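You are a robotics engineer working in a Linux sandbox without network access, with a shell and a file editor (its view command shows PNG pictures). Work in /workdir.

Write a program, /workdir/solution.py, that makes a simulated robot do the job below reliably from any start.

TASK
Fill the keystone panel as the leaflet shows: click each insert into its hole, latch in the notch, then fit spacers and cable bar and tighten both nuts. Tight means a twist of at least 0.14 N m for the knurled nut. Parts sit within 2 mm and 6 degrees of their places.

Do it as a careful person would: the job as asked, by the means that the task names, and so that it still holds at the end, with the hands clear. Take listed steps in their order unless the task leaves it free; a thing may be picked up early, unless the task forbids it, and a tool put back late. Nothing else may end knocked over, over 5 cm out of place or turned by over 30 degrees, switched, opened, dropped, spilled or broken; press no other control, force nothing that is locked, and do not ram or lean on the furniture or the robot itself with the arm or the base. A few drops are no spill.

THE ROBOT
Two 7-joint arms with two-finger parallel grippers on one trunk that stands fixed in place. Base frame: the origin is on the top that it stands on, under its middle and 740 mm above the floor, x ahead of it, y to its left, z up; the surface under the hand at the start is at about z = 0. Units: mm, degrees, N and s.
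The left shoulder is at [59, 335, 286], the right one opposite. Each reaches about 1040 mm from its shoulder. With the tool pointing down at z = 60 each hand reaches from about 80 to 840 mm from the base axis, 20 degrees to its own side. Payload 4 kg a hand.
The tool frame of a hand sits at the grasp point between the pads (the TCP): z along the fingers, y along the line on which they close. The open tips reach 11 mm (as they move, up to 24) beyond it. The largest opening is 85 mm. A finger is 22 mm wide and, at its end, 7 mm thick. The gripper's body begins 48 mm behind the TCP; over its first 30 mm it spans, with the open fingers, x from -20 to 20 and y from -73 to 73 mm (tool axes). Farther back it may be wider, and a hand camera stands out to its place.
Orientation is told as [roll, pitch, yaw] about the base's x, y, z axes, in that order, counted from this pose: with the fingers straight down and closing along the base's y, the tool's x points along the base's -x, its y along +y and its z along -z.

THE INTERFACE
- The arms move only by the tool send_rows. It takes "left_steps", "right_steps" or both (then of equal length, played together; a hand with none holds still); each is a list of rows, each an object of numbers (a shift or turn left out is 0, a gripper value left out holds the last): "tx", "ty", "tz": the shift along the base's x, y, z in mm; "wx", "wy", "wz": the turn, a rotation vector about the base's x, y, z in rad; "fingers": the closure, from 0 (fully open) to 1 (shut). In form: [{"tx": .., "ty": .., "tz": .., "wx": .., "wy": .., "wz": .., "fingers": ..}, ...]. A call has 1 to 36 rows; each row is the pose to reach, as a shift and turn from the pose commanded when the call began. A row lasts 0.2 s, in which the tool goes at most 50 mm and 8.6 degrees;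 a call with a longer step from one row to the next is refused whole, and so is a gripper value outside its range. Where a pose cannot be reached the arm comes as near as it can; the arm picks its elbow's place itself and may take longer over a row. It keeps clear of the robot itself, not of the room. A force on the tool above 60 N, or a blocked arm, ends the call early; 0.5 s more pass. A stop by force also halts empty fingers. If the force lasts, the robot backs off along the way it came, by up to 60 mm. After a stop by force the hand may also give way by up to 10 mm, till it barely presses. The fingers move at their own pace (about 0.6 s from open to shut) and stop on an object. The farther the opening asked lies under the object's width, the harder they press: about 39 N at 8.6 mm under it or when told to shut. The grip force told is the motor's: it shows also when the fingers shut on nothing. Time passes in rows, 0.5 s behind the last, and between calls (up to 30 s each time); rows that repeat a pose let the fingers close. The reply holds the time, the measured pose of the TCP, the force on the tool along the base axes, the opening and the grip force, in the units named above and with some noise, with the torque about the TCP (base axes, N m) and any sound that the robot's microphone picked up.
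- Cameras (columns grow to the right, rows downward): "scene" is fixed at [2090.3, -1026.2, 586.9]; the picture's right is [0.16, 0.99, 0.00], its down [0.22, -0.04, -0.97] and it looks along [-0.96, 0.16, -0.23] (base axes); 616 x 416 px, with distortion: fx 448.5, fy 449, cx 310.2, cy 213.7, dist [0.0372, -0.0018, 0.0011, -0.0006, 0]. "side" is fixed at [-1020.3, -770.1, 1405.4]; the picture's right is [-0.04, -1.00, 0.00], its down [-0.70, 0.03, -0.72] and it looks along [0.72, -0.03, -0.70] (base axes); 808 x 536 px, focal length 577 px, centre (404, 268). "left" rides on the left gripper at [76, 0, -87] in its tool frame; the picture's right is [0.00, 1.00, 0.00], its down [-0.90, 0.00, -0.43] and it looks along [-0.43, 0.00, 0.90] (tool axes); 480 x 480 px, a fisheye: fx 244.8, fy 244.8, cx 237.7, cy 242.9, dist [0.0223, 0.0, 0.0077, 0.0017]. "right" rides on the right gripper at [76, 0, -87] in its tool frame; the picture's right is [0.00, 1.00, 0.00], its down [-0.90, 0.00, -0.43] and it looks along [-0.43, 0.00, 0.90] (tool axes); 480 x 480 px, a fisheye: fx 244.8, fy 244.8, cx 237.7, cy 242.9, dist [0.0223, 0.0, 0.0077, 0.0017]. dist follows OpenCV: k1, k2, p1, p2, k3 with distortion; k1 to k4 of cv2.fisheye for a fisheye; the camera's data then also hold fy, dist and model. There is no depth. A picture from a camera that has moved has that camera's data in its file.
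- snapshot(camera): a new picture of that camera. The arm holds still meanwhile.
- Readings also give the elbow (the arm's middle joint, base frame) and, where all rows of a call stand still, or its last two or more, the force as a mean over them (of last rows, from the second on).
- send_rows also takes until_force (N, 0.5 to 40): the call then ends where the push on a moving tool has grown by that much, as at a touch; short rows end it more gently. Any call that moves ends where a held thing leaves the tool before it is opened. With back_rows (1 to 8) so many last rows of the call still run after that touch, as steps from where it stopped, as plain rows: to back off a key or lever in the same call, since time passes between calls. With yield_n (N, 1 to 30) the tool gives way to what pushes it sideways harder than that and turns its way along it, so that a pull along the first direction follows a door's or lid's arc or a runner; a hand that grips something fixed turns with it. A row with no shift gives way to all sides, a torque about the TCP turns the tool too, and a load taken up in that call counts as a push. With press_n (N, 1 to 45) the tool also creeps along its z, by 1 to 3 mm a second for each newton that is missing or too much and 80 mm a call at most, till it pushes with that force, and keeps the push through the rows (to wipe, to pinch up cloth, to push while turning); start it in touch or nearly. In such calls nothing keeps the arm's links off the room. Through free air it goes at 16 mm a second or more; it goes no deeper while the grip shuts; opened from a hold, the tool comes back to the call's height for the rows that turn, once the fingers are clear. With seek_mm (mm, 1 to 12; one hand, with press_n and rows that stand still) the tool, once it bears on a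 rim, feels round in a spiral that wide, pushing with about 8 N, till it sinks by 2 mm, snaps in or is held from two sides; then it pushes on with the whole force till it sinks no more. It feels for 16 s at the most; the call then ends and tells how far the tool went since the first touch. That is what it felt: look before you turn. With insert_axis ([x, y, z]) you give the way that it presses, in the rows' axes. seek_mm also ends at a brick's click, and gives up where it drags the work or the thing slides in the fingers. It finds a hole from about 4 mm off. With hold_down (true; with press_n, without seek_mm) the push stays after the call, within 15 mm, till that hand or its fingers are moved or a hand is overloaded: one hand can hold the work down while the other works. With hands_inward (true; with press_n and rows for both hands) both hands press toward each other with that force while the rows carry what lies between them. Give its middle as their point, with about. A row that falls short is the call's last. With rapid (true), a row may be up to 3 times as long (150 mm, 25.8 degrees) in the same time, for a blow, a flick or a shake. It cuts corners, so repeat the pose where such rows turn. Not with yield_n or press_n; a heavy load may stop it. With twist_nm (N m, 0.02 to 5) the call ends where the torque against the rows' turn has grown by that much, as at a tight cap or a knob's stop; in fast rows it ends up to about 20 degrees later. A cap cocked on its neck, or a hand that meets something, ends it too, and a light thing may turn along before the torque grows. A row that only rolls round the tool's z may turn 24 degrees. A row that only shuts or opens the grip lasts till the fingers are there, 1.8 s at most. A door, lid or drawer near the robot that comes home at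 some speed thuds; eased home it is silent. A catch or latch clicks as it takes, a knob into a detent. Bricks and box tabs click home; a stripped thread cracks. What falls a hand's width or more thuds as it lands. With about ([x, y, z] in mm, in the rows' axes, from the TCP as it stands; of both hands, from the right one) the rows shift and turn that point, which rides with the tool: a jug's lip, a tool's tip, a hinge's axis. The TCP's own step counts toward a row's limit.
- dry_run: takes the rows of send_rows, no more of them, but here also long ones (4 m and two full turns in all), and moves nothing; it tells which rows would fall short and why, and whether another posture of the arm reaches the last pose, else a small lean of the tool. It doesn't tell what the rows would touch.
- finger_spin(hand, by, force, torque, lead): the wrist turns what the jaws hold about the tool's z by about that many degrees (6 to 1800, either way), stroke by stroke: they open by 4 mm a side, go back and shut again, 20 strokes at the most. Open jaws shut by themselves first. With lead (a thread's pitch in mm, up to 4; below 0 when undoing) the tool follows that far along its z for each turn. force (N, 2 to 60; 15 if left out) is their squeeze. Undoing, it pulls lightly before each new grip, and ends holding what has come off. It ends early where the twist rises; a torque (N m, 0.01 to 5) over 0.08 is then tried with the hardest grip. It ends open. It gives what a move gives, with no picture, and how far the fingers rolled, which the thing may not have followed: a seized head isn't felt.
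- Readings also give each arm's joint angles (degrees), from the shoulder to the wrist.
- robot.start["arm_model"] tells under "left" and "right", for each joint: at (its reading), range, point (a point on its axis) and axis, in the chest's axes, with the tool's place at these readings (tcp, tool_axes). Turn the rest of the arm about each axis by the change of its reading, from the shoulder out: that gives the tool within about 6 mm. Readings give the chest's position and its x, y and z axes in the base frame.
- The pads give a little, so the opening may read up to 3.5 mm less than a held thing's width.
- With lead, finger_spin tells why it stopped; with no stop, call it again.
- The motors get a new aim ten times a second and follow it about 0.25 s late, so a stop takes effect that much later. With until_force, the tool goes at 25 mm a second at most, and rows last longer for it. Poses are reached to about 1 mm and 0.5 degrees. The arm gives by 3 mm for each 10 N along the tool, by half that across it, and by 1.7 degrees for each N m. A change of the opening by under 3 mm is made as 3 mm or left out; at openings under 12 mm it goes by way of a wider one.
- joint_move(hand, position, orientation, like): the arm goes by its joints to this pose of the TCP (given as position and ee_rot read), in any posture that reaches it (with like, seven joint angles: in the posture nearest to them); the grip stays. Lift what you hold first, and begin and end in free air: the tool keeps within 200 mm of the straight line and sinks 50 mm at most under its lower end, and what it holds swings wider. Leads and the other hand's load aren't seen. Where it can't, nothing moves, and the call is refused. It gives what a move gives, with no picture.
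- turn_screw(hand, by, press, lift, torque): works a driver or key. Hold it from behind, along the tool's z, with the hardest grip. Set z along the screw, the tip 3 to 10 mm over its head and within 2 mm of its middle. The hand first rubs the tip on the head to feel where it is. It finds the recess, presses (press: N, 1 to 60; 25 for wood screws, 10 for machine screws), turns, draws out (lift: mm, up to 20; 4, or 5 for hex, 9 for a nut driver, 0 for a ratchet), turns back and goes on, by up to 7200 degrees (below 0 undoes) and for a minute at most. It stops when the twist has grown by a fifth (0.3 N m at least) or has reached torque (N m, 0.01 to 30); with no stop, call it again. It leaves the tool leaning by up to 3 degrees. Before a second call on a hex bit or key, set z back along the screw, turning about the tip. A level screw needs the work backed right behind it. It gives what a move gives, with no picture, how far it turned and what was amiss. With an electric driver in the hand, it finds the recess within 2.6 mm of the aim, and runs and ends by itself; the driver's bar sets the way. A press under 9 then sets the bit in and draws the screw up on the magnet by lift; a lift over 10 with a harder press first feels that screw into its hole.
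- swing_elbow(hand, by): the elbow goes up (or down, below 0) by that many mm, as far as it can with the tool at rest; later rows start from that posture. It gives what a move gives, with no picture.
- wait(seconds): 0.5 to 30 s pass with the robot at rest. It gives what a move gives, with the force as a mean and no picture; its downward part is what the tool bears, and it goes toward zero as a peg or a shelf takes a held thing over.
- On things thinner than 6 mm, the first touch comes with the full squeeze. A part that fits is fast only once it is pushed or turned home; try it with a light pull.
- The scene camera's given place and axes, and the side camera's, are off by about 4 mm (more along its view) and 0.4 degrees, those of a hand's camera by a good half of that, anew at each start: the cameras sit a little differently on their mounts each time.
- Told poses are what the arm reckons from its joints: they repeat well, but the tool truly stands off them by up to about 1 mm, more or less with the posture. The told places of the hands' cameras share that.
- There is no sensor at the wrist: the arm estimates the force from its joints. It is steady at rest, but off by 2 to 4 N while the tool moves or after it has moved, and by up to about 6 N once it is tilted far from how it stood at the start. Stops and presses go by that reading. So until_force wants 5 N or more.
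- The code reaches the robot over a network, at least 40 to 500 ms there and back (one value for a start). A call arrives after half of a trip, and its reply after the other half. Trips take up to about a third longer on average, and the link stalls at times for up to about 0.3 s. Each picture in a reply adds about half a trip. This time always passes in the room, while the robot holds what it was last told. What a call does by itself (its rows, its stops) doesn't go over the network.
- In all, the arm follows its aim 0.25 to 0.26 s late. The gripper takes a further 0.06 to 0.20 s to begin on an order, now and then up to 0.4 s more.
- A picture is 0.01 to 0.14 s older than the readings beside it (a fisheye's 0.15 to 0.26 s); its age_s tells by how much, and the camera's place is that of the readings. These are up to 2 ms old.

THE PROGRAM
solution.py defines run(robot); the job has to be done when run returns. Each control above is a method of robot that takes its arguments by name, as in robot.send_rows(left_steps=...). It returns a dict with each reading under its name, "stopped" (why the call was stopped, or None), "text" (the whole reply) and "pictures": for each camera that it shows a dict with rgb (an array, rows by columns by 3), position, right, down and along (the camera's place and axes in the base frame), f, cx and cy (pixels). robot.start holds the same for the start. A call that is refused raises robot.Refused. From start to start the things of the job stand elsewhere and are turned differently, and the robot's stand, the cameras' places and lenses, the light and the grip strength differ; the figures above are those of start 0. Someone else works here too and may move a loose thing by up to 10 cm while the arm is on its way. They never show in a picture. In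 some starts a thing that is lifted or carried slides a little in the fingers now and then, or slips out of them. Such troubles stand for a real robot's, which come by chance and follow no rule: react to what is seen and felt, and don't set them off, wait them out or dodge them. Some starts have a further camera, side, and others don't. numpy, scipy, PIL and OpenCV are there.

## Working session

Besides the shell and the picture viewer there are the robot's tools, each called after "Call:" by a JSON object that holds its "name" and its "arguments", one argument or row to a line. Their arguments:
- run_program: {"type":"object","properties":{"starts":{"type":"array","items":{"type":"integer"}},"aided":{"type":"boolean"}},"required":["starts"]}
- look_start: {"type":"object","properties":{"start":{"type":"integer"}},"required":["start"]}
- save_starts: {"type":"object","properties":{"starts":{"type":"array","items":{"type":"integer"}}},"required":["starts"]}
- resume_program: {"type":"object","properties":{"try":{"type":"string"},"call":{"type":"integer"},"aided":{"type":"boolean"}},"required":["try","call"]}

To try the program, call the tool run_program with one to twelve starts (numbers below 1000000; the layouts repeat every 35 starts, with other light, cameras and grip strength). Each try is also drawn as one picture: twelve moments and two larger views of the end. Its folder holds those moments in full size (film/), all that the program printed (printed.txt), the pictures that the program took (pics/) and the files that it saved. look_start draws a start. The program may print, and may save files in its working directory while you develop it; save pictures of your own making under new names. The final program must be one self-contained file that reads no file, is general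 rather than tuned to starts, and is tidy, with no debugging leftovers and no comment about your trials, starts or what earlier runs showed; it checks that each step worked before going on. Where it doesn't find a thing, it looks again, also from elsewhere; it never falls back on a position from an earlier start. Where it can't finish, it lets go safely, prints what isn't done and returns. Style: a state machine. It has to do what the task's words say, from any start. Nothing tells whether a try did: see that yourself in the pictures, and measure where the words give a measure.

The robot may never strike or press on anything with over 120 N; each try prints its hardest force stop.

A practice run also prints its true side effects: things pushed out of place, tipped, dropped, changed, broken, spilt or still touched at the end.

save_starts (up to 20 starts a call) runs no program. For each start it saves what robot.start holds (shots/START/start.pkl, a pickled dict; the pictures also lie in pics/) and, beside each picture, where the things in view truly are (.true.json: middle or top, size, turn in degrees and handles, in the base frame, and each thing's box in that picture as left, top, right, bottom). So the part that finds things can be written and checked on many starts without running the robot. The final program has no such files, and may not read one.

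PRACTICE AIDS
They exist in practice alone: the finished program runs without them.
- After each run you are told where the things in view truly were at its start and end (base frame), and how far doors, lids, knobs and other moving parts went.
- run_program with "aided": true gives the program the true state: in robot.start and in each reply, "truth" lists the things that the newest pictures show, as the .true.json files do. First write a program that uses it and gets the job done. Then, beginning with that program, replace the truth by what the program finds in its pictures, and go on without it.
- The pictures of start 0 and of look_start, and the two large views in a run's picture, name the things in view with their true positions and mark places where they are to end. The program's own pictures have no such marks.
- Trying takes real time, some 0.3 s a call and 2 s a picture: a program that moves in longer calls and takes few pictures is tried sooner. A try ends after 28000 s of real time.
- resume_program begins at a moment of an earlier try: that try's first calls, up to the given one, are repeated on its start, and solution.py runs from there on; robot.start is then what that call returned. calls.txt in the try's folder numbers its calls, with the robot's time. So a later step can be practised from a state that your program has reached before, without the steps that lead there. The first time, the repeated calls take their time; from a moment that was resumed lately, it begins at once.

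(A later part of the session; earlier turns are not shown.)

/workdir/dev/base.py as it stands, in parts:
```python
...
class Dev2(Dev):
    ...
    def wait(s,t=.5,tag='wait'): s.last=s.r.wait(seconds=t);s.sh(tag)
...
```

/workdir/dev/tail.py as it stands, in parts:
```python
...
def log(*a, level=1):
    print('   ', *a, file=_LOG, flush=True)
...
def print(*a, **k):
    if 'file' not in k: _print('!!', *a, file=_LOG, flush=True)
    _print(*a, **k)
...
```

Call:
{"name": "run_program", "arguments": {
  "starts": [119,129,130,135,117,105,106,108,109,111,113,116]
}}

```text
start 119: the program ran to its end; ended at 2507 s after 1439 calls; force stops 0; side effects: none; picture: runs/021_start119/film.png
truly, at the start (base frame, mm): bar spacer middle [261.0, -466.0, 20.0], turned 107.0 degrees; bar spacer middle [395.0, -517.0, 34.0], turned 134.0 degrees; cable bar middle [322.0, -201.0, 26.0], turned -45.0 degrees; panel jack middle [375.0, -550.0, 9.0], turned -25.0 degrees; panel jack middle [-16.0, -145.0, 9.0], turned 65.0 degrees; panel jack middle [179.0, -146.0, 31.0], turned -33.0 degrees; coax coupler middle [298.0, -265.0, 31.0], turned -50.0 degrees; panel jack middle [179.0, -45.0, 23.0], turned -104.0 degrees; panel jack middle [348.0, -510.0, 9.0], turned 165.0 degrees; panel jack middle [124.0, -279.0, 9.0], turned 120.0 degrees; blanking insert middle [216.0, -89.0, 23.0], turned -142.0 degrees; knurled nut middle [495.0, -457.0, 8.0], turned -52.0 degrees; knurled nut middle [333.0, -299.0, 22.0], turned 160.0 degrees; keystone panel leaflet middle [412.0, -79.0, 133.0], turned -44.0 degrees; keystone panel middle [226.0, -297.0, 41.0], turned -45.0 degrees; panel work board middle [270.0, -253.0, 14.0], turned -45.0 degrees
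truly, at the end (base frame, mm): bar spacer middle [147.0, -218.0, 36.0], turned -148.0 degrees; bar spacer middle [305.0, -376.0, 36.0], turned 147.0 degrees; cable bar middle [226.0, -297.0, 59.0], turned -45.0 degrees; panel jack middle [167.0, -238.0, 32.0], turned -45.0 degrees; panel jack middle [184.0, -255.0, 32.0], turned -45.0 degrees; panel jack middle [201.0, -272.0, 32.0], turned -44.0 degrees; coax coupler middle [218.0, -289.0, 32.0], turned -45.0 degrees; panel jack middle [235.0, -306.0, 32.0], turned -45.0 degrees; panel jack middle [252.0, -323.0, 32.0], turned -45.0 degrees; panel jack middle [269.0, -340.0, 32.0], turned -45.0 degrees; blanking insert middle [286.0, -357.0, 26.0], turned -45.0 degrees; knurled nut middle [306.0, -376.0, 69.0], turned -76.0 degrees; knurled nut middle [147.0, -218.0, 69.0], turned 120.0 degrees; panel work board middle [270.0, -253.0, 14.0], turned -45.0 degrees; keystone panel middle [227.0, -297.0, 41.0], turned -45.0 degrees; keystone panel leaflet middle [412.0, -79.0, 133.0], turned -44.0 degrees
truly, parts that move: brown shipping carton back bottom flap turns from 90 (shut) to 0 (open) degrees: 0 at the start, 0 to 0 on the way, 0 at the end; brown shipping carton left bottom flap turns from 90 (shut) to 0 (open) degrees: 0 at the start, 0 to 0 on the way, 0 at the end; brown shipping carton right bottom flap turns from 90 (shut) to 0 (open) degrees: -0 at the start, -0 to -0 on the way, -0 at the end; brown shipping carton front bottom flap turns from 90 (shut) to 0 (open) degrees: 0 at the start, 0 to 0 on the way, 0 at the end
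PLAN: the right arm fell short of its aim
LOCATE: the right arm fell short of its aim
SURVEY: 400.7861406568027 is not a number from -400 to 400
SURVEY: 437.97199469671307 is not a number from -400 to 400
SURVEY: 407.33614424971154 is not a number from -400 to 400
SURVEY: 401.46169188037334 is not a number from -400 to 400
SURVEY: 436.80324466035836 is not a number from -400 to 400
SURVEY: 404.7478408715315 is not a number from -400 to 400
CLICK: the coax coupler does not click in
CLICK: the coax coupler does not click in
CLICK: the coax coupler does not click in
PLAN: the left arm has no clear way
PLAN: the left arm has no clear way
The panel is filled and both nuts are tight.
calls 1439 pics 289 t 2507.0 cpu 313

start 129: the program ran to its end; ended at 1321 s after 938 calls; force stops 0; side effects: none; picture: runs/021_start129/film.png
truly, at the start (base frame, mm): bar spacer middle [376.0, -570.0, 20.0], turned 56.0 degrees; bar spacer middle [433.0, -399.0, 34.0], turned -164.0 degrees; cable bar middle [393.0, -272.0, 26.0], turned -45.0 degrees; panel jack middle [513.0, -559.0, 23.0], turned -63.0 degrees; panel jack middle [39.0, -246.0, 9.0], turned -126.0 degrees; panel jack middle [250.0, -217.0, 31.0], turned -33.0 degrees; coax coupler middle [369.0, -335.0, 31.0], turned -50.0 degrees; panel jack middle [228.0, -118.0, 23.0], turned 159.0 degrees; panel jack middle [139.0, -214.0, 23.0], turned -71.0 degrees; panel jack middle [213.0, -176.0, 23.0], turned -176.0 degrees; blanking insert middle [312.0, -293.0, 23.0], turned 56.0 degrees; knurled nut middle [554.0, -601.0, 8.0], turned -103.0 degrees; knurled nut middle [556.0, -462.0, 22.0], turned -87.0 degrees; keystone panel leaflet middle [493.0, -149.0, 133.0], turned -50.0 degrees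; keystone panel middle [297.0, -368.0, 41.0], turned -45.0 degrees; panel work board middle [341.0, -324.0, 14.0], turned -45.0 degrees
truly, at the end (base frame, mm): bar spacer middle [377.0, -448.0, 36.0], turned 47.0 degrees; bar spacer middle [432.0, -398.0, 34.0], turned -142.0 degrees; cable bar middle [393.0, -272.0, 26.0], turned -45.0 degrees; panel jack middle [237.0, -309.0, 32.0], turned -45.0 degrees; panel jack middle [255.0, -326.0, 32.0], turned -45.0 degrees; panel jack middle [271.0, -343.0, 32.0], turned -45.0 degrees; coax coupler middle [288.0, -360.0, 32.0], turned -45.0 degrees; panel jack middle [305.0, -377.0, 32.0], turned -45.0 degrees; panel jack middle [322.0, -394.0, 32.0], turned -45.0 degrees; panel jack middle [339.0, -411.0, 32.0], turned -45.0 degrees; blanking insert middle [356.0, -428.0, 26.0], turned -45.0 degrees; knurled nut middle [554.0, -601.0, 8.0], turned -103.0 degrees; knurled nut middle [557.0, -462.0, 22.0], turned -87.0 degrees; keystone panel middle [297.0, -368.0, 41.0], turned -45.0 degrees; panel work board middle [341.0, -324.0, 14.0], turned -45.0 degrees; keystone panel leaflet middle [493.0, -149.0, 133.0], turned -50.0 degrees
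PLAN: the left arm fell short of its aim
SET_DOWN: something is in the way of the spacer
SET_DOWN: something is in the way of the spacer
SET_DOWN: something is in the way of the spacer
SET_DOWN: something is in the way of the spacer
SET_DOWN: something is in the way of the spacer
SET_DOWN: something is in the way of the spacer
SET_DOWN: something is in the way of the spacer
SET_DOWN: something is in the way of the spacer
SET_DOWN: something is in the way of the spacer
SET_DOWN: something is in the way of the spacer
SET_DOWN: something is in the way of the spacer
Not done: spacer, cable bar, nut, nut
calls 938 pics 183 t 1321.3 cpu 107

start 130: the program ran to its end; ended at 2156 s after 1191 calls; force stops 0; side effects: none; picture: runs/021_start130/film.png
truly, at the start (base frame, mm): bar spacer middle [400.0, -367.0, 34.0], turned -152.0 degrees; bar spacer middle [519.0, -523.0, 34.0], turned 133.0 degrees; cable bar middle [393.0, -271.0, 26.0], turned -45.0 degrees; panel jack middle [575.0, -440.0, 23.0], turned -36.0 degrees; panel jack middle [158.0, -111.0, 23.0], turned 21.0 degrees; panel jack middle [250.0, -217.0, 31.0], turned -33.0 degrees; coax coupler middle [369.0, -335.0, 31.0], turned -50.0 degrees; panel jack middle [150.0, -302.0, 17.0], turned -131.0 degrees; panel jack middle [544.0, -576.0, 10.0], turned -54.0 degrees; panel jack middle [54.0, -143.0, 9.0], turned 179.0 degrees; blanking insert middle [307.0, -296.0, 23.0], turned -61.0 degrees; knurled nut middle [523.0, -443.0, 22.0], turned 47.0 degrees; knurled nut middle [294.0, -518.0, 8.0], turned -66.0 degrees; keystone panel leaflet middle [488.0, -177.0, 133.0], turned -45.0 degrees; keystone panel middle [297.0, -368.0, 41.0], turned -45.0 degrees; panel work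 board middle [341.0, -324.0, 14.0], turned -45.0 degrees
truly, at the end (base frame, mm): bar spacer middle [217.0, -288.0, 36.0], turned -168.0 degrees; bar spacer middle [375.0, -446.0, 36.0], turned 139.0 degrees; cable bar middle [297.0, -368.0, 59.0], turned -45.0 degrees; panel jack middle [237.0, -308.0, 32.0], turned -45.0 degrees; panel jack middle [254.0, -325.0, 32.0], turned -45.0 degrees; panel jack middle [271.0, -342.0, 32.0], turned -45.0 degrees; coax coupler middle [288.0, -359.0, 32.0], turned -45.0 degrees; panel jack middle [305.0, -376.0, 32.0], turned -45.0 degrees; panel jack middle [322.0, -393.0, 32.0], turned -45.0 degrees; panel jack middle [339.0, -410.0, 32.0], turned -45.0 degrees; blanking insert middle [356.0, -427.0, 26.0], turned -45.0 degrees; knurled nut middle [376.0, -447.0, 69.0], turned 32.0 degrees; knurled nut middle [218.0, -288.0, 69.0], turned -24.0 degrees; keystone panel middle [297.0, -367.0, 41.0], turned -45.0 degrees; panel work board middle [341.0, -324.0, 14.0], turned -45.0 degrees; keystone panel leaflet middle [488.0, -177.0, 133.0], turned -45.0 degrees
SET_DOWN: the right arm was stopped: stopped in row 6 (right hand): the held thing left the tool; the commanded pose is now the measured one
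PLAN: the left arm fell short of its aim
CLICK: the yellow jack does not click in
SET_DOWN: the left arm was stopped: stopped in row 13 (left hand): the held thing left the tool; the commanded pose is now the measured one
ALIGN: the orange jack slid in the fingers
The spacer may sit askew.
The panel is filled and both nuts are tight.
calls 1191 pics 260 t 2155.9 cpu 112

start 135: the program ran to its end; ended at 1575 s after 926 calls; force stops 0; side effects: none; picture: runs/021_start135/film.png
truly, at the start (base frame, mm): bar spacer middle [586.0, -395.0, 34.0], turned 102.0 degrees; bar spacer middle [350.0, -486.0, 20.0], turned -135.0 degrees; cable bar middle [393.0, -201.0, 26.0], turned -45.0 degrees; panel jack middle [308.0, -381.0, 9.0], turned -48.0 degrees; panel jack middle [42.0, -142.0, 9.0], turned -112.0 degrees; panel jack middle [250.0, -146.0, 31.0], turned -33.0 degrees; coax coupler middle [369.0, -265.0, 31.0], turned -50.0 degrees; panel jack middle [90.0, -186.0, 9.0], turned -82.0 degrees; panel jack middle [399.0, -509.0, 9.0], turned 166.0 degrees; panel jack middle [78.0, -81.0, 17.0], turned 75.0 degrees; blanking insert middle [154.0, -91.0, 23.0], turned -85.0 degrees; knurled nut middle [418.0, -455.0, 22.0], turned -141.0 degrees; knurled nut middle [317.0, -464.0, 8.0], turned -6.0 degrees; keystone panel leaflet middle [501.0, -101.0, 133.0], turned -43.0 degrees; keystone panel middle [297.0, -297.0, 41.0], turned -45.0 degrees; panel work board middle [341.0, -253.0, 14.0], turned -45.0 degrees
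truly, at the end (base frame, mm): bar spacer middle [376.0, -376.0, 36.0], turned 102.0 degrees; bar spacer middle [217.0, -218.0, 36.0], turned -59.0 degrees; cable bar middle [296.0, -297.0, 59.0], turned -45.0 degrees; panel jack middle [238.0, -237.0, 32.0], turned -45.0 degrees; panel jack middle [255.0, -254.0, 32.0], turned -44.0 degrees; panel jack middle [271.0, -271.0, 32.0], turned -45.0 degrees; coax coupler middle [288.0, -288.0, 32.0], turned -45.0 degrees; panel jack middle [305.0, -305.0, 32.0], turned -45.0 degrees; panel jack middle [322.0, -322.0, 32.0], turned -45.0 degrees; panel jack middle [339.0, -339.0, 32.0], turned -46.0 degrees; blanking insert middle [356.0, -356.0, 26.0], turned -45.0 degrees; knurled nut middle [376.0, -376.0, 69.0], turned -164.0 degrees; knurled nut middle [218.0, -217.0, 69.0], turned 8.0 degrees; panel work board middle [341.0, -253.0, 14.0], turned -45.0 degrees; keystone panel middle [297.0, -297.0, 41.0], turned -45.0 degrees; keystone panel leaflet middle [501.0, -101.0, 133.0], turned -43.0 degrees
The panel is filled and both nuts are tight.
calls 926 pics 195 t 1575.1 cpu 94

start 117: the program ran to its end; ended at 2273 s after 1159 calls; force stops 0; side effects: none; picture: runs/021_start117/film.png
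truly, at the start (base frame, mm): bar spacer middle [574.0, -151.0, 20.0], turned 127.0 degrees; bar spacer middle [779.0, -63.0, 20.0], turned -127.0 degrees; cable bar middle [470.0, 36.0, 26.0], turned 0.0 degrees; panel jack middle [725.0, -151.0, 17.0], turned -102.0 degrees; panel jack middle [429.0, -156.0, 14.0], turned -77.0 degrees; panel jack middle [330.0, -26.0, 31.0], turned 12.0 degrees; coax coupler middle [498.0, -26.0, 31.0], turned -5.0 degrees; panel jack middle [269.0, -165.0, 10.0], turned 26.0 degrees; panel jack middle [688.0, -166.0, 9.0], turned -85.0 degrees; panel jack middle [146.0, -129.0, 9.0], turned -28.0 degrees; blanking insert middle [375.0, -164.0, 9.0], turned 86.0 degrees; knurled nut middle [685.0, 24.0, 22.0], turned 143.0 degrees; knurled nut middle [571.0, -210.0, 8.0], turned -51.0 degrees; keystone panel leaflet middle [469.0, 197.0, 133.0], turned -2.0 degrees; panel work board middle [470.0, -38.0, 14.0], turned 0.0 degrees; keystone panel middle [470.0, -100.0, 41.0], turned 0.0 degrees
truly, at the end (base frame, mm): bar spacer middle [358.0, -99.0, 36.0], turned 149.0 degrees; bar spacer middle [583.0, -100.0, 36.0], turned -128.0 degrees; cable bar middle [471.0, -99.0, 59.0], turned 0.0 degrees; panel jack middle [386.0, -100.0, 32.0], turned 0.0 degrees; panel jack middle [410.0, -100.0, 32.0], turned -1.0 degrees; panel jack middle [434.0, -100.0, 32.0], turned 0.0 degrees; coax coupler middle [458.0, -100.0, 32.0], turned 0.0 degrees; panel jack middle [482.0, -100.0, 32.0], turned -1.0 degrees; panel jack middle [506.0, -100.0, 32.0], turned 0.0 degrees; panel jack middle [530.0, -100.0, 33.0], turned 0.0 degrees; blanking insert middle [554.0, -101.0, 26.0], turned 0.0 degrees; knurled nut middle [582.0, -101.0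, 69.0], turned 104.0 degrees; knurled nut middle [358.0, -99.0, 69.0], turned -52.0 degrees; panel work board middle [470.0, -38.0, 14.0], turned 0.0 degrees; keystone panel middle [470.0, -100.0, 41.0], turned 0.0 degrees; keystone panel leaflet middle [469.0, 197.0, 133.0], turned -2.0 degrees
PICK: the fingers did not close on the green jack as planned
There is no way to take the green jack for now.
LOCATE: the blanking insert is not where it was last seen
LOCATE: the blanking insert is not where it was last seen
LOCATE: the blanking insert is not where it was last seen
There is no way to take the green jack for now.
LOCATE: the blanking insert is not where it was last seen
ALIGN: the blanking insert slid in the fingers
The panel is filled and both nuts are tight.
calls 1159 pics 271 t 2272.3 cpu 143

start 105: the program ran to its end; ended at 1998 s after 961 calls; force stops 0; side effects: none; picture: runs/021_start105/film.png
truly, at the start (base frame, mm): bar spacer middle [295.0, -22.0, 34.0], turned 97.0 degrees; bar spacer middle [521.0, -56.0, 34.0], turned -178.0 degrees; cable bar middle [370.0, 36.0, 26.0], turned 0.0 degrees; panel jack middle [542.0, 37.0, 23.0], turned -103.0 degrees; panel jack middle [178.0, -194.0, 9.0], turned -28.0 degrees; panel jack middle [230.0, -26.0, 31.0], turned 12.0 degrees; coax coupler middle [398.0, -26.0, 31.0], turned -5.0 degrees; panel jack middle [55.0, -123.0, 9.0], turned -136.0 degrees; panel jack middle [606.0, -100.0, 23.0], turned -150.0 degrees; panel jack middle [173.0, 0.0, 23.0], turned 107.0 degrees; blanking insert middle [310.0, -154.0, 9.0], turned -54.0 degrees; knurled nut middle [491.0, -186.0, 8.0], turned 101.0 degrees; knurled nut middle [527.0, -25.0, 22.0], turned 179.0 degrees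; keystone panel leaflet middle [357.0, 178.0, 133.0], turned -1.0 degrees; keystone panel middle [370.0, -100.0, 41.0], turned 0.0 degrees; panel work board middle [370.0, -38.0, 14.0], turned 0.0 degrees
truly, at the end (base frame, mm): bar spacer middle [259.0, -99.0, 36.0], turned 105.0 degrees; bar spacer middle [482.0, -100.0, 36.0], turned -168.0 degrees; cable bar middle [370.0, -100.0, 59.0], turned -1.0 degrees; panel jack middle [286.0, -100.0, 32.0], turned 0.0 degrees; panel jack middle [310.0, -100.0, 32.0], turned -1.0 degrees; panel jack middle [334.0, -100.0, 32.0], turned 0.0 degrees; coax coupler middle [358.0, -100.0, 32.0], turned 0.0 degrees; panel jack middle [382.0, -100.0, 32.0], turned 0.0 degrees; panel jack middle [406.0, -100.0, 32.0], turned 0.0 degrees; panel jack middle [430.0, -101.0, 32.0], turned 0.0 degrees; blanking insert middle [454.0, -101.0, 26.0], turned 0.0 degrees; knurled nut middle [258.0, -99.0, 69.0], turned 107.0 degrees; knurled nut middle [482.0, -101.0, 69.0], turned 163.0 degrees; panel work board middle [370.0, -38.0, 14.0], turned 0.0 degrees; keystone panel middle [370.0, -100.0, 41.0], turned 0.0 degrees; keystone panel leaflet middle [357.0, 178.0, 133.0], turned -1.0 degrees
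PICK: the blanking insert has moved
The panel is filled and both nuts are tight.
calls 961 pics 201 t 1997.7 cpu 96

start 106: the program ran to its end; ended at 1362 s after 775 calls; force stops 0; side effects: none; picture: runs/021_start106/film.png
truly, at the start (base frame, mm): bar spacer middle [592.0, -161.0, 6.0], turned 180.0 degrees; bar spacer middle [792.0, -85.0, 20.0], turned -179.0 degrees; cable bar middle [470.0, 36.0, 26.0], turned 0.0 degrees; panel jack middle [748.0, 18.0, 23.0], turned -30.0 degrees; panel jack middle [243.0, 16.0, 23.0], turned 152.0 degrees; panel jack middle [330.0, -26.0, 31.0], turned 12.0 degrees; coax coupler middle [498.0, -26.0, 31.0], turned -5.0 degrees; panel jack middle [413.0, -25.0, 23.0], turned 110.0 degrees; panel jack middle [272.0, -98.0, 23.0], turned 101.0 degrees; panel jack middle [195.0, 21.0, 23.0], turned 179.0 degrees; blanking insert middle [302.0, -206.0, 9.0], turned 54.0 degrees; knurled nut middle [790.0, -13.0, 8.0], turned -179.0 degrees; knurled nut middle [703.0, -170.0, 8.0], turned 73.0 degrees; keystone panel leaflet middle [473.0, 188.0, 133.0], turned -2.0 degrees; keystone panel middle [470.0, -100.0, 41.0], turned 0.0 degrees; panel work board middle [470.0, -38.0, 14.0], turned 0.0 degrees
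truly, at the end (base frame, mm): bar spacer middle [358.0, -99.0, 36.0], turned -143.0 degrees; bar spacer middle [582.0, -100.0, 36.0], turned -180.0 degrees; cable bar middle [470.0, -99.0, 59.0], turned 0.0 degrees; panel jack middle [386.0, -100.0, 32.0], turned -1.0 degrees; panel jack middle [410.0, -100.0, 32.0], turned 0.0 degrees; panel jack middle [434.0, -100.0, 32.0], turned 0.0 degrees; coax coupler middle [458.0, -100.0, 32.0], turned 0.0 degrees; panel jack middle [482.0, -100.0, 32.0], turned 0.0 degrees; panel jack middle [506.0, -100.0, 32.0], turned 0.0 degrees; panel jack middle [530.0, -101.0, 32.0], turned 0.0 degrees; blanking insert middle [554.0, -101.0, 26.0], turned 0.0 degrees; knurled nut middle [582.0, -101.0, 69.0], turned -154.0 degrees; knurled nut middle [358.0, -99.0, 69.0], turned 84.0 degrees; panel work board middle [470.0, -38.0, 14.0], turned 0.0 degrees; keystone panel middle [470.0, -100.0, 41.0], turned 0.0 degrees; keystone panel leaflet middle [473.0, 188.0, 133.0], turned -2.0 degrees
The panel is filled and both nuts are tight.
calls 775 pics 161 t 1362.5 cpu 54

start 108: the program ran to its end; ended at 1631 s after 1031 calls; force stops 0; side effects: none; picture: runs/021_start108/film.png
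truly, at the start (base frame, mm): bar spacer middle [664.0, -146.0, 20.0], turned -15.0 degrees; bar spacer middle [520.0, -191.0, 20.0], turned 25.0 degrees; cable bar middle [470.0, 36.0, 26.0], turned 0.0 degrees; panel jack middle [678.0, 31.0, 23.0], turned -59.0 degrees; panel jack middle [276.0, -10.0, 23.0], turned 116.0 degrees; panel jack middle [330.0, -26.0, 31.0], turned 12.0 degrees; coax coupler middle [498.0, -26.0, 31.0], turned -5.0 degrees; panel jack middle [207.0, -166.0, 9.0], turned -43.0 degrees; panel jack middle [721.0, -80.0, 23.0], turned -92.0 degrees; panel jack middle [146.0, -61.0, 9.0], turned 119.0 degrees; blanking insert middle [562.0, -189.0, 9.0], turned -49.0 degrees; knurled nut middle [714.0, -36.0, 22.0], turned -174.0 degrees; knurled nut middle [793.0, -94.0, 8.0], turned 38.0 degrees; keystone panel leaflet middle [466.0, 190.0, 133.0], turned -4.0 degrees; keystone panel middle [470.0, -100.0, 41.0], turned 0.0 degrees; panel work board middle [470.0, -38.0, 14.0], turned 0.0 degrees
truly, at the end (base frame, mm): bar spacer middle [582.0, -99.0, 36.0], turned -15.0 degrees; bar spacer middle [357.0, -99.0, 36.0], turned 35.0 degrees; cable bar middle [469.0, -99.0, 59.0], turned 0.0 degrees; panel jack middle [386.0, -100.0, 32.0], turned 0.0 degrees; panel jack middle [410.0, -100.0, 32.0], turned 0.0 degrees; panel jack middle [434.0, -100.0, 32.0], turned 0.0 degrees; coax coupler middle [458.0, -100.0, 32.0], turned 0.0 degrees; panel jack middle [482.0, -100.0, 32.0], turned 0.0 degrees; panel jack middle [506.0, -100.0, 32.0], turned 0.0 degrees; panel jack middle [530.0, -100.0, 32.0], turned 0.0 degrees; blanking insert middle [554.0, -100.0, 26.0], turned 0.0 degrees; knurled nut middle [358.0, -100.0, 69.0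], turned 101.0 degrees; knurled nut middle [582.0, -100.0, 69.0], turned 55.0 degrees; keystone panel middle [470.0, -100.0, 41.0], turned 0.0 degrees; panel work board middle [470.0, -38.0, 14.0], turned 0.0 degrees; keystone panel leaflet middle [466.0, 190.0, 133.0], turned -4.0 degrees
PICK: the right arm was stopped as it rose: stopped in row 6 (right hand): the held thing left the tool; the commanded pose is now the measured one
SET_DOWN: the right arm was stopped: stopped in row 16 (right hand): the held thing left the tool; the commanded pose is now the measured one
ALIGN: the nut slid in the fingers
The panel is filled and both nuts are tight.
calls 1031 pics 213 t 1630.6 cpu 78

start 109: the program ran to its end; ended at 2577 s after 1375 calls; force stops 0; side effects: none; picture: runs/021_start109/film.png
truly, at the start (base frame, mm): bar spacer middle [551.0, -200.0, 20.0], turned 29.0 degrees; bar spacer middle [606.0, -159.0, 6.0], turned -177.0 degrees; cable bar middle [420.0, 36.0, 26.0], turned 0.0 degrees; panel jack middle [760.0, -58.0, 9.0], turned 19.0 degrees; panel jack middle [260.0, 42.0, 23.0], turned 16.0 degrees; panel jack middle [280.0, -26.0, 31.0], turned 12.0 degrees; coax coupler middle [448.0, -26.0, 31.0], turned -5.0 degrees; panel jack middle [143.0, -89.0, 23.0], turned 80.0 degrees; panel jack middle [630.0, 10.0, 23.0], turned 92.0 degrees; panel jack middle [197.0, -149.0, 17.0], turned -90.0 degrees; blanking insert middle [179.0, -197.0, 9.0], turned -49.0 degrees; knurled nut middle [699.0, -188.0, 8.0], turned -169.0 degrees; knurled nut middle [770.0, -19.0, 8.0], turned -61.0 degrees; keystone panel leaflet middle [391.0, 197.0, 133.0], turned 5.0 degrees; panel work board middle [420.0, -38.0, 14.0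], turned 0.0 degrees; keystone panel middle [420.0, -100.0, 41.0], turned 0.0 degrees
truly, at the end (base frame, mm): bar spacer middle [308.0, -99.0, 36.0], turned 58.0 degrees; bar spacer middle [532.0, -101.0, 36.0], turned -126.0 degrees; cable bar middle [420.0, -101.0, 59.0], turned 0.0 degrees; panel jack middle [336.0, -100.0, 32.0], turned 0.0 degrees; panel jack middle [360.0, -100.0, 32.0], turned 0.0 degrees; panel jack middle [384.0, -100.0, 32.0], turned 0.0 degrees; coax coupler middle [408.0, -100.0, 32.0], turned 0.0 degrees; panel jack middle [432.0, -100.0, 33.0], turned 0.0 degrees; panel jack middle [456.0, -100.0, 32.0], turned 0.0 degrees; panel jack middle [480.0, -101.0, 32.0], turned 0.0 degrees; blanking insert middle [504.0, -101.0, 26.0], turned 0.0 degrees; knurled nut middle [308.0, -99.0, 69.0], turned -167.0 degrees; knurled nut middle [532.0, -101.0, 69.0], turned 26.0 degrees; panel work board middle [420.0, -38.0, 14.0], turned 0.0 degrees; keystone panel middle [420.0, -100.0, 41.0], turned 0.0 degrees; keystone panel leaflet middle [391.0, 197.0, 133.0], turned 5.0 degrees
SET_DOWN: the right arm was stopped: stopped in row 7 (right hand): the held thing left the tool; the commanded pose is now the measured one
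PICK: the right arm was stopped as it rose: stopped in row 4 (right hand): the held thing left the tool; the commanded pose is now the measured one
ALIGN: the right arm was stopped: stopped in row 5 (right hand): the held thing left the tool; the commanded pose is now the measured one
ALIGN: the right arm was stopped: stopped in row 6 (right hand): the held thing left the tool; the commanded pose is now the measured one
PICK: the right arm was stopped as it rose: stopped in row 4 (right hand): the held thing left the tool; the commanded pose is now the measured one
SET_DOWN: the right arm was stopped: stopped in row 16 (right hand): the held thing left the tool; the commanded pose is now the measured one
SET_DOWN: the right arm was stopped: stopped in row 9 (right hand): the held thing left the tool; the commanded pose is now the measured one
The panel is filled and both nuts are tight.
calls 1375 pics 296 t 2576.9 cpu 123

start 111: the program ran to its end; ended at 1866 s after 1116 calls; force stops 0; side effects: none; picture: runs/021_start111/film.png
truly, at the start (base frame, mm): bar spacer middle [623.0, 50.0, 34.0], turned -95.0 degrees; bar spacer middle [738.0, 53.0, 34.0], turned -135.0 degrees; cable bar middle [470.0, 36.0, 26.0], turned 0.0 degrees; panel jack middle [413.0, -210.0, 9.0], turned -16.0 degrees; panel jack middle [188.0, -36.0, 23.0], turned 177.0 degrees; panel jack middle [330.0, -26.0, 31.0], turned 12.0 degrees; coax coupler middle [498.0, -26.0, 31.0], turned -5.0 degrees; panel jack middle [127.0, -111.0, 9.0], turned 35.0 degrees; panel jack middle [714.0, -7.0, 23.0], turned -141.0 degrees; panel jack middle [675.0, -1.0, 23.0], turned -114.0 degrees; blanking insert middle [549.0, -1.0, 23.0], turned 90.0 degrees; knurled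 nut middle [646.0, -163.0, 8.0], turned 168.0 degrees; knurled nut middle [700.0, -148.0, 9.0], turned -151.0 degrees; keystone panel leaflet middle [432.0, 177.0, 133.0], turned -1.0 degrees; keystone panel middle [470.0, -100.0, 41.0], turned 0.0 degrees; panel work board middle [470.0, -38.0, 14.0], turned 0.0 degrees
truly, at the end (base frame, mm): bar spacer middle [358.0, -100.0, 36.0], turned -80.0 degrees; bar spacer middle [582.0, -100.0, 36.0], turned -134.0 degrees; cable bar middle [471.0, -100.0, 59.0], turned 0.0 degrees; panel jack middle [386.0, -100.0, 32.0], turned 0.0 degrees; panel jack middle [410.0, -100.0, 32.0], turned 0.0 degrees; panel jack middle [434.0, -100.0, 32.0], turned 0.0 degrees; coax coupler middle [458.0, -100.0, 32.0], turned 0.0 degrees; panel jack middle [482.0, -100.0, 32.0], turned 1.0 degrees; panel jack middle [506.0, -100.0, 32.0], turned 0.0 degrees; panel jack middle [530.0, -100.0, 32.0], turned 1.0 degrees; blanking insert middle [554.0, -100.0, 26.0], turned 0.0 degrees; knurled nut middle [358.0, -100.0, 69.0], turned 161.0 degrees; knurled nut middle [582.0, -100.0, 69.0], turned -68.0 degrees; panel work board middle [470.0, -38.0, 14.0], turned 0.0 degrees; keystone panel middle [470.0, -100.0, 41.0], turned 0.0 degrees; keystone panel leaflet middle [432.0, 177.0, 133.0], turned -1.0 degrees
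ALIGN: the coax coupler slid in the fingers
CLICK: the blanking insert does not click in
SET_DOWN: something is in the way of the blanking insert
CLICK: the blanking insert does not click in
CLICK: the blanking insert does not click in
CLICK: the blanking insert does not click in
SET_DOWN: the right arm was stopped: stopped in row 15 (right hand): the held thing left the tool; the commanded pose is now the measured one
The panel is filled and both nuts are tight.
calls 1116 pics 224 t 1866.3 cpu 72

start 113: the program ran to its end; ended at 1510 s after 880 calls; force stops 0; side effects: none; picture: runs/021_start113/film.png
truly, at the start (base frame, mm): bar spacer middle [615.0, -38.0, 34.0], turned -78.0 degrees; bar spacer middle [577.0, -157.0, 20.0], turned 77.0 degrees; cable bar middle [420.0, 36.0, 26.0], turned 0.0 degrees; panel jack middle [483.0, -157.0, 9.0], turned 4.0 degrees; panel jack middle [181.0, -163.0, 10.0], turned -148.0 degrees; panel jack middle [280.0, -26.0, 31.0], turned 12.0 degrees; coax coupler middle [448.0, -26.0, 31.0], turned -5.0 degrees; panel jack middle [241.0, 15.0, 23.0], turned -116.0 degrees; panel jack middle [727.0, -37.0, 9.0], turned 68.0 degrees; panel jack middle [159.0, 26.0, 23.0], turned -48.0 degrees; blanking insert middle [109.0, -76.0, 9.0], turned -76.0 degrees; knurled nut middle [637.0, -189.0, 8.0], turned -40.0 degrees; knurled nut middle [653.0, -41.0, 22.0], turned -105.0 degrees; keystone panel leaflet middle [395.0, 184.0, 133.0], turned -1.0 degrees; panel work board middle [420.0, -38.0, 14.0], turned 0.0 degrees; keystone panel middle [420.0, -100.0, 41.0], turned 0.0 degrees
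truly, at the end (base frame, mm): bar spacer middle [532.0, -100.0, 36.0], turned -76.0 degrees; bar spacer middle [308.0, -100.0, 36.0], turned 97.0 degrees; cable bar middle [420.0, -100.0, 59.0], turned 0.0 degrees; panel jack middle [336.0, -100.0, 32.0], turned 0.0 degrees; panel jack middle [360.0, -100.0, 32.0], turned 0.0 degrees; panel jack middle [384.0, -100.0, 32.0], turned 0.0 degrees; coax coupler middle [408.0, -100.0, 32.0], turned 0.0 degrees; panel jack middle [432.0, -100.0, 32.0], turned 0.0 degrees; panel jack middle [456.0, -100.0, 32.0], turned -1.0 degrees; panel jack middle [480.0, -100.0, 32.0], turned 0.0 degrees; blanking insert middle [504.0, -100.0, 26.0], turned 0.0 degrees; knurled nut middle [308.0, -99.0, 69.0], turned -31.0 degrees; knurled nut middle [532.0, -100.0, 69.0], turned -124.0 degrees; panel work board middle [420.0, -38.0, 14.0], turned 0.0 degrees; keystone panel middle [420.0, -100.0, 41.0], turned 0.0 degrees; keystone panel leaflet middle [395.0, 184.0, 133.0], turned -1.0 degrees
SET_DOWN: the right arm was stopped: stopped in row 14 (right hand): the held thing left the tool; the commanded pose is now the measured one
The panel is filled and both nuts are tight.
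calls 880 pics 181 t 1510.0 cpu 67

start 116: the program ran to its end; ended at 1812 s after 936 calls; force stops 1, the hardest at 60 N; side effects: none; picture: runs/021_start116/film.png
truly, at the start (base frame, mm): bar spacer middle [586.0, -11.0, 34.0], turned 100.0 degrees; bar spacer middle [781.0, -27.0, 6.0], turned 96.0 degrees; cable bar middle [470.0, 36.0, 26.0], turned 0.0 degrees; panel jack middle [717.0, 43.0, 23.0], turned 49.0 degrees; panel jack middle [323.0, -170.0, 9.0], turned 11.0 degrees; panel jack middle [330.0, -26.0, 31.0], turned 12.0 degrees; coax coupler middle [498.0, -26.0, 31.0], turned -5.0 degrees; panel jack middle [211.0, -54.0, 23.0], turned -16.0 degrees; panel jack middle [517.0, -202.0, 9.0], turned -64.0 degrees; panel jack middle [172.0, -100.0, 18.0], turned -178.0 degrees; blanking insert middle [220.0, -96.0, 23.0], turned -22.0 degrees; knurled nut middle [633.0, -151.0, 8.0], turned -81.0 degrees; knurled nut middle [647.0, -3.0, 22.0], turned 28.0 degrees; keystone panel leaflet middle [463.0, 184.0, 133.0], turned -1.0 degrees; keystone panel middle [470.0, -100.0, 41.0], turned 0.0 degrees; panel work board middle [470.0, -38.0, 14.0], turned 0.0 degrees
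truly, at the end (base frame, mm): bar spacer middle [357.0, -100.0, 36.0], turned 106.0 degrees; bar spacer middle [582.0, -100.0, 36.0], turned -50.0 degrees; cable bar middle [469.0, -101.0, 59.0], turned 0.0 degrees; panel jack middle [386.0, -100.0, 32.0], turned 0.0 degrees; panel jack middle [410.0, -100.0, 32.0], turned 0.0 degrees; panel jack middle [434.0, -100.0, 32.0], turned 0.0 degrees; coax coupler middle [458.0, -100.0, 32.0], turned 0.0 degrees; panel jack middle [482.0, -100.0, 32.0], turned 0.0 degrees; panel jack middle [506.0, -100.0, 32.0], turned 0.0 degrees; panel jack middle [530.0, -101.0, 32.0], turned 0.0 degrees; blanking insert middle [554.0, -101.0, 26.0], turned 0.0 degrees; knurled nut middle [358.0, -99.0, 69.0], turned -86.0 degrees; knurled nut middle [582.0, -101.0, 69.0], turned 7.0 degrees; panel work board middle [470.0, -38.0, 14.0], turned 0.0 degrees; keystone panel middle [470.0, -100.0, 41.0], turned 0.0 degrees; keystone panel leaflet middle [463.0, 184.0, 133.0], turned -1.0 degrees
PICK: the fingers did not close on the purple jack as planned
CLICK: 40.1 is not a number from 0.5 to 40
The panel is filled and both nuts are tight.
calls 936 pics 190 t 1811.6 cpu 68
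```

```bash
cd /workdir && cp -r src /tmp/src_021; grep -v claim runs/021_start129/log.txt | grep -n "something is in the way" | head -2; grep -v claim runs/021_start129/log.txt | sed -n '/something is in the way/q;p' | tail -22 | cut -c1-200;  grep -v claim runs/021_start129/log.txt | sed -n '/something is in the way/,+12p' | head -14 | cut -c1-200
```

```text
291:!! SET_DOWN: something is in the way of the spacer
295:!! SET_DOWN: something is in the way of the spacer
    last look [0.04 0.08 0.03] 1.22 0.67
    grip 19.9 20 [0.46 0.26 0.48]
    in hand d [ 0.15 -0.12  0.02] rot [ 0.   -0.31  0.01] e [ 0.65 29.2 ]
ALIGN blanking insert call 702 pic 148 t 1014.8 cpu 97 right J[ -1  38  31 106 -32  50 -25]
    in hand d [-0.62 -0.02  0.43] rot [-0.   -1.85  0.  ] e [ 0.51 28.2 ]
    panel [-1.05 -1.38 -0.01] -0.28 [ 0.62 81.  ]
    aimed [ 0.19 -0.07  2.31  0.07  0.09]
CLICK blanking insert call 709 pic 149 t 1022.8 cpu 97 right J[ -3  30  25 125 -25  36   2]
    entered 5.5 -1.4 [-0.11  0.23]
    pushed 0.2 0.3 snap
CHECK blanking insert call 713 pic 149 t 1030.9 cpu 97 right J[ -1  27  27 124 -22  40  -1]
    check [83.4 -1.4 26.7] tilt 2 yaw -45 e 0.57 f -0.00 lead inf 1.6 1.6
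CHOOSE blanking insert call 719 pic 151 t 1034.5 cpu 97 right J[-12  31  27 126 -28  54   1]
LOCATE spacer call 719 pic 151 t 1034.5 cpu 97 right J[-12  31  27 126 -28  54   1]
    sighting [117.5  72.6  34.5] tilt 0 yaw -2 e 0.64 f 1.46 lead 900
PLAN spacer call 728 pic 154 t 1042.8 cpu 97 right J[ -4  33  26 120 -38  56 -16]
    move right out 1 pick [ 430. -397.   43.  150.   -8.] place [ 350. -312.   43.  165.   -8.] w 14 o 26 c 10.9
PICK spacer call 731 pic 154 t 1047.4 cpu 98 right J[  3  32  22 110 -18  50   0]
    last look [ 0.1   0.15 -0.08] 1.51 0.68
    grip 14.0 14.0 [ 0.86 -0.05  0.09]
SET_DOWN spacer call 736 pic 155 t 1054.7 cpu 98 right J[  4  32  24 110 -19  50   1]
    set down 12.6 -0.4
!! SET_DOWN: something is in the way of the spacer
RECOVER spacer call 740 pic 155 t 1059.7 cpu 98 right J[ 13  30  16 128 -19  32   3]
SET_DOWN spacer call 742 pic 155 t 1061.9 cpu 98 right J[ 14  27  18 127 -17  35   2]
    set down 12.0 1.3
!! SET_DOWN: something is in the way of the spacer
RECOVER spacer call 746 pic 155 t 1068.3 cpu 98 right J[  2  37  20 112 -21  43   3]
    straightened [-15.4  18.8   0.5  74.5   0.   86.5 -17.5]
SET_DOWN spacer call 751 pic 155 t 1076.3 cpu 98 right J[-15  19   0  74   0  86 -18]
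    set down 12.0 -0.2
!! SET_DOWN: something is in the way of the spacer
RECOVER spacer call 755 pic 155 t 1083.4 cpu 98 right J[-13  36  -1 111  -2  40 -16]
    straightened [-14.3  18.9   2.3  74.4  -0.6  86.7 -16.9]
SET_DOWN spacer call 760 pic 155 t 1090.3 cpu 98 right J[-14  19   2  74  -1  87 -17]
!! SET_DOWN: something is in the way of the spacer
```

```bash
cd /workdir && for s in 119 130 111 116; do echo "== $s"; grep -v claim runs/021_start$s/log.txt | grep -B9 -m2 "does not click in\|40.1" | grep -v "^[A-Z][A-Z_]* .* call\|^--" | cut -c1-150; done
```

```text
== 119
    dry right [ -88. -138.  141. -150.   15.] [172.5  89.3 133.4 131.8 -46.  109.4 -41.8] right hand would fall short: row 11, 12, 13 (row 11: joint 1
    dry right [ -88. -138.  141. -150.   15.] [172.5  89.3 133.4 131.8 -46.  109.4 -41.8] right hand would fall short: row 15, 16, 17 (row 15: joint 1
    dry right [ -72. -114.  131. -165.   30.] [172.5  89.3 133.4 131.8 -46.  109.4 -41.8] right hand would fall short: row 8, 9, 10 (row 8: joint 1, 6
    dry right [ -72. -114.  131. -165.   30.] [172.5  89.3 133.4 131.8 -46.  109.4 -41.8] right hand would fall short: row 8, 9, 10 (row 8: joint 1, 6
    dry right [ -72. -114.  131. -165.   30.] [172.5  89.3 133.4 131.8 -46.  109.4 -41.8] right hand would fall short: row 13, 14, 15, 16 (row 13: joi
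    dry right [ -72. -114.  131. -165.   30.] [172.5  89.3 133.4 131.8 -46.  109.4 -41.8] right hand would fall short: row 17, 18, 19 (row 17: joint 1
    elbow 371 [175.  83. 135. 131. -52. 116. -17.] [175.  83. 135. 131. -52. 116. -17.] None
!! SURVEY: 401.46169188037334 is not a number from -400 to 400
    dry right [ -72. -114.  131. -165.   30.] [172.9  89.  132.8 131.4 -46.1 108.9 -42.4] right hand would fall short: row 8, 9, 10 (row 8: joint 1, 6
    dry right [ -72. -114.  131. -165.   30.] [172.9  89.  132.8 131.4 -46.1 108.9 -42.4] right hand would fall short: row 12, 13, 14, 15 (row 12: joi
    dry right [ -72. -114.  131. -165.   30.] [172.9  89.  132.8 131.4 -46.1 108.9 -42.4] right hand would fall short: row 16, 17, 18 (row 16: joint 1
    dry right [ -88. -138.  141. -150.   15.] [172.9  89.  132.8 131.4 -46.1 108.9 -42.4] right hand would fall short: row 8, 9, 10 (row 8: joint 1, 6
    dry right [ -88. -138.  141. -150.   15.] [172.9  89.  132.8 131.4 -46.1 108.9 -42.4] right hand would fall short: row 9, 10 (row 9: joint 1, 6 at
    dry right [ -88. -138.  141. -150.   15.] [172.9  89.  132.8 131.4 -46.1 108.9 -42.4] right hand would fall short: row 11, 12, 13 (row 11: joint 1
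    dry right [ -88. -138.  141. -150.   15.] [172.9  89.  132.8 131.4 -46.1 108.9 -42.4] right hand would fall short: row 15, 16, 17 (row 15: joint 1
    elbow 367 [175.  83. 135. 132. -52. 116. -16.] [175.  83. 135. 132. -52. 116. -16.] None
    elbow 391 [163.  86. 137. 139. -38. 104. -39.] [175.  68. 120. 139. -40.  84. -60.] None
    dry right [ 197. -259.  131. -300.   30.] [175.1  68.  119.9 139.1 -40.1  83.8 -60.4] right hand would fall short: row 18 (row 18: the arm would m
== 130
    panel [ 298.24 -366.94    0.01] -45.3 (np.float64(0.6208376129326585), np.float64(388.0))
    calibrated right 7 [ 298.36 -367.75   -0.34] -45.25 [-0.47 -3.14  3.8 ] (np.float64(0.7556908137148335), np.float64(2400.0))
    survey 10 [('blu', (248, 146, 23)), ('gre', (-281, 83, 22)), ('yel', (-141, 73, 30)), ('coa', (27, 74, 30)), ('ora', (-151, -59, 16)), ('red', (32
    sighting [-44.1  57.3  22.3] tilt 90 yaw -113 e 0.56 f 1.32 lead 191
    in hand d [-0.12 -0.01  0.35] rot [-0.    0.33  0.01] e [ 0.71 41.6 ]
    panel [0.12 0.07 0.02] 0.08 [  0.62 278.  ]
    aimed [-0.19 -0.07  2.07 -0.51 -0.34]
    entered 2.3 5.1 [-0.69  0.03]
    pushed 3.3 20.1 
    pushed 2.1 0.8 
    pushed 1.9 20.4 
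!! CLICK: the yellow jack does not click in
== 111
    panel [-0.25 -0.23 -0.01] -0.17 [  0.48 287.  ]
    aimed [-0.27 -0.21  2.51 -0.02 -0.18]
    entered 3.2 7.1 [-0.17  0.69]
    pushed 0.2 1.2 snap
    check [-60.4  -0.2  32.2] tilt 2 yaw 1 e 0.54 f 1.34 lead inf 0.5 1.8
    sighting [-140.1   73.9   31.4] tilt 1 yaw 13 e 0.61 f 1.33 lead 175
    in hand d [-0.48 -0.04  0.57] rot [ 0.   -0.14 -0.01] e [ 0.55 27.2 ]
    panel [ 0.06 -0.55 -0.  ] -0.02 [ 0.58 70.  ]
    aimed [-0.68 -0.56  2.77 -0.3   0.14]
    entered 6.5 0.0 [0.12 0.34]
    pushed 2.0 17.3 
    pushed 2.1 1.3 
    pushed 2.0 28.7 
!! CLICK: the blanking insert does not click in
== 116
    aimed [-0.58 -0.16  2.81  0.15 -0.07]
    entered 2.8 -1.1 [-0.18  0.04]
    pushed 3.8 0.0 
    pushed 0.2 25.0 snap
    check [-60.2  -0.6  32.3] tilt 2 yaw 1 e 0.54 f 1.33 lead inf 0.7 2.2
    sighting [-140.1   73.6   31.4] tilt 0 yaw 12 e 0.60 f 1.31 lead 160
    move right out 1 pick [500. -16.  41. 329. -40.] place [328.   0.  42.  -0.  50.] w 20 o 34 c 4.8
    last look [-0.02  0.03 -0.06] 1.14 0.56
    grip 20.0 20.0 [0.36 0.38 0.53]
    elbow 101 [  9.  78. -61.  69.  21.  91. 119.] [ 24.  64. -18.  70. -12.  89. 146.] None
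    set down 0.9 0.4
    sighting [-161.1  100.4   31.1] tilt 1 yaw -0 e 0.60 f 1.43 lead 165
```

```bash
cd /workdir && cat > dev/clicks.py <<'E'
import sys,re
for t in sys.argv[1:]:
    print('==',t);o=''
    L=open(f'/workdir/runs/{t}/log.txt').read().splitlines();last={}
    for l in L:
        w=l.split()
        if not w: continue
        if w[0]=='move': last['m']=re.findall(r'place \[.*?(\S+)\.\]',l)[0]+w[1][0]
        if w[0]=='in': last['h']=re.findall(r'rot \[(.*?)\]',l)[0].split()[1]
        if w[0]=='CLICK': o+=f"\n{w[1][:3]} t{last['m']} rot {last['h']}:"
        if w[0] in('entered','sought','pushed') and o: o+=f" {w[0][0]}{w[1]}/{w[2] if w[0]!='sought' else ''}"+('*' if 'snap' in l else '')
        if w[0]=='SLIP_ON': break
    print(o[1:])
E
python dev/clicks.py 021_start111 021_start119 021_start130 021_start116
```

```text
== 021_start111
blu t0r rot 0.26: e3.8/6.1 p-0.1/1.5*
gre t0r rot 0.22: e3.2/7.1 p0.2/1.2*
yel t0r rot 0.77: e2.5/7.3 p2.7/-1.4 p0.0/21.7*
coa t0r rot -0.07: e5.8/-0.1 p1.4/-2.4*
ora t0r rot 0.7: e2.4/8.4 p0.7/2.5*
red t0r rot -0.07: e2.5/7.2 p0.8/1.3*
pur t0r rot 0.59: e2.3/7.3 p4.0/2.0 p0.4/21.7*
bla t0r rot -0.14: e6.5/0.0 p2.0/17.3 p2.1/1.3 p2.0/28.7
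bla t0r rot 2.11: e6.5/1.5 p2.0/18.5 p2.1/2.1 p1.7/28.5
bla t0r rot 0.47: e5.8/1.0 p2.9/20.2 p2.9/1.8 p2.6/31.1
bla t0r rot 0.98: e6.8/0.4 p1.4/18.1 p1.6/2.4 p1.3/28.1
bla t0r rot -0.6: e1.8/6.4 s6.7/ p2.1/19.2 p1.3/-2.0*
== 021_start119
blu t0l rot -0.62: e3.5/6.3 p-0.6/0.8*
gre t0l rot 0.11: e2.6/6.1 p0.2/1.8*
yel t0l rot 0.72: e2.4/6.8 p0.1/1.8*
coa t0l rot 0.1: e6.0/2.0 p1.5/16.4 p1.6/2.8 p1.3/26.1
coa t0l rot -0.18: e5.9/0.8 p1.1/14.8 p1.2/1.8 p1.0/23.0
coa t0l rot 0.02: e6.2/-0.2 p1.3/15.1 p1.4/1.7 p1.2/25.9
coa t0l rot 0.16: e2.8/4.8 p5.8/-2.3 p0.9/17.7 p-0.4/1.9*
ora t0l rot 0.21: e2.5/5.4 p1.5/-3.5*
red t0l rot 1.02: e2.9/4.3 p3.2/1.8 p3.1/19.5 p-0.9/1.2*
bla t-13r rot -1.13: e6.3/-0.4 p1.0/0.6*
pur t-13r rot -0.13: e2.4/-1.5 p0.8/0.6*
== 021_start130
bla t-7r rot -2.24: e2.3/1.6 p1.3/1.7 p0.0/3.0*
blu t0l rot 0.3: e2.7/4.8 p0.2/16.5*
gre t7l rot -0.2: e2.5/7.4 p0.1/19.1*
yel t7l rot 0.33: e2.3/5.1 p3.3/20.1 p2.1/0.8 p1.9/20.4
yel t7l rot 0.55: e-1.3/1.4 e-1.5/0.9 s3.5/ p3.7/17.2 p-0.6/0.8*
coa t7l rot 0.6: e6.8/-0.7 p1.5/12.1 p0.2/26.6*
ora t-7r rot 0.44: e2.6/0.3 p2.2/-2.5 p0.3/29.6*
red t-7r rot 0.07: e2.9/1.3 p0.5/-0.5*
pur t-7r rot 0.33: e3.1/0.6 p0.2/-0.4*
== 021_start116
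blu t0r rot 0.49: e3.0/-1.0 p2.9/-3.0 p0.2/22.8*
gre t0r rot 0.35: e2.8/-1.1 p3.8/0.0 p0.2/25.0*
yel t0r rot 0.46: e3.4/4.4 p0.3/-0.1*
coa t0r rot 0.51: e2.0/-1.4 p7.2/-0.4 p0.8/23.7*
ora t0r rot 0.61: e3.1/6.7 p0.3/0.4*
red t0r rot 0.33: e2.6/0.6 p0.4/16.7*
pur t0r rot 0.3: e3.2/4.4 p0.6/18.2*
bla t0r rot -0.52: e6.5/0.5 p1.3/16.7 p1.4/-0.1
bla t0r rot 0.09: e2.7/8.2 p5.8/1.4 p1.1/21.9 p-0.2/2.1*
```

```bash
cd /workdir && grep -n "^CLICK bla" runs/021_start111/log.txt | head -2 | cut -c1-120; grep "^CLICK coa" runs/021_start119/log.txt | head -1 | cut -c1-120; cat > solution.py <<'E'
import numpy as np
def run(robot):
    r=robot.wait(seconds=0.5)
    side='right' if r['right_finger_gap']<22 and r['right_position'][2]<100 else 'left'
    z0=r[side+'_position'][2];t0=r['clock']
    def show(t,r): print(t, round(r[side+'_position'][2]-z0,1), np.round(r[side+'_ft_force'],1), r[side+'_finger_gap'], round(r['clock']-t0,1), r['stopped'], r.get('heard'))
    send=lambda rows,**k: robot.send_rows(**{side+'_steps':rows},**k)
    show('start',r)
    show('enter',send([{'tz':-k} for k in range(1,9)],until_force=9))
    for f in (15,20,25,30,35,40,45):
        r=send([{}]*4,press_n=f,insert_axis=[0,0,-1]);show(f,r)
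        if r.get('heard'): break
    show('wait',robot.wait(seconds=0.5))
    show('up',send([{'tz':1}]))
E
```

```text
297:CLICK blanking insert call 630 pic 126 t 889.3 cpu 52 right J[ 27  46   4  85  -4  49 -22]
338:CLICK blanking insert call 700 pic 142 t 982.5 cpu 57 right J[ 31  46  11  85 -10  49 -17]
CLICK coax coupler call 542 pic 106 t 819.2 cpu 240 left J[ 82  58  16  60 -15  64 -22]
```

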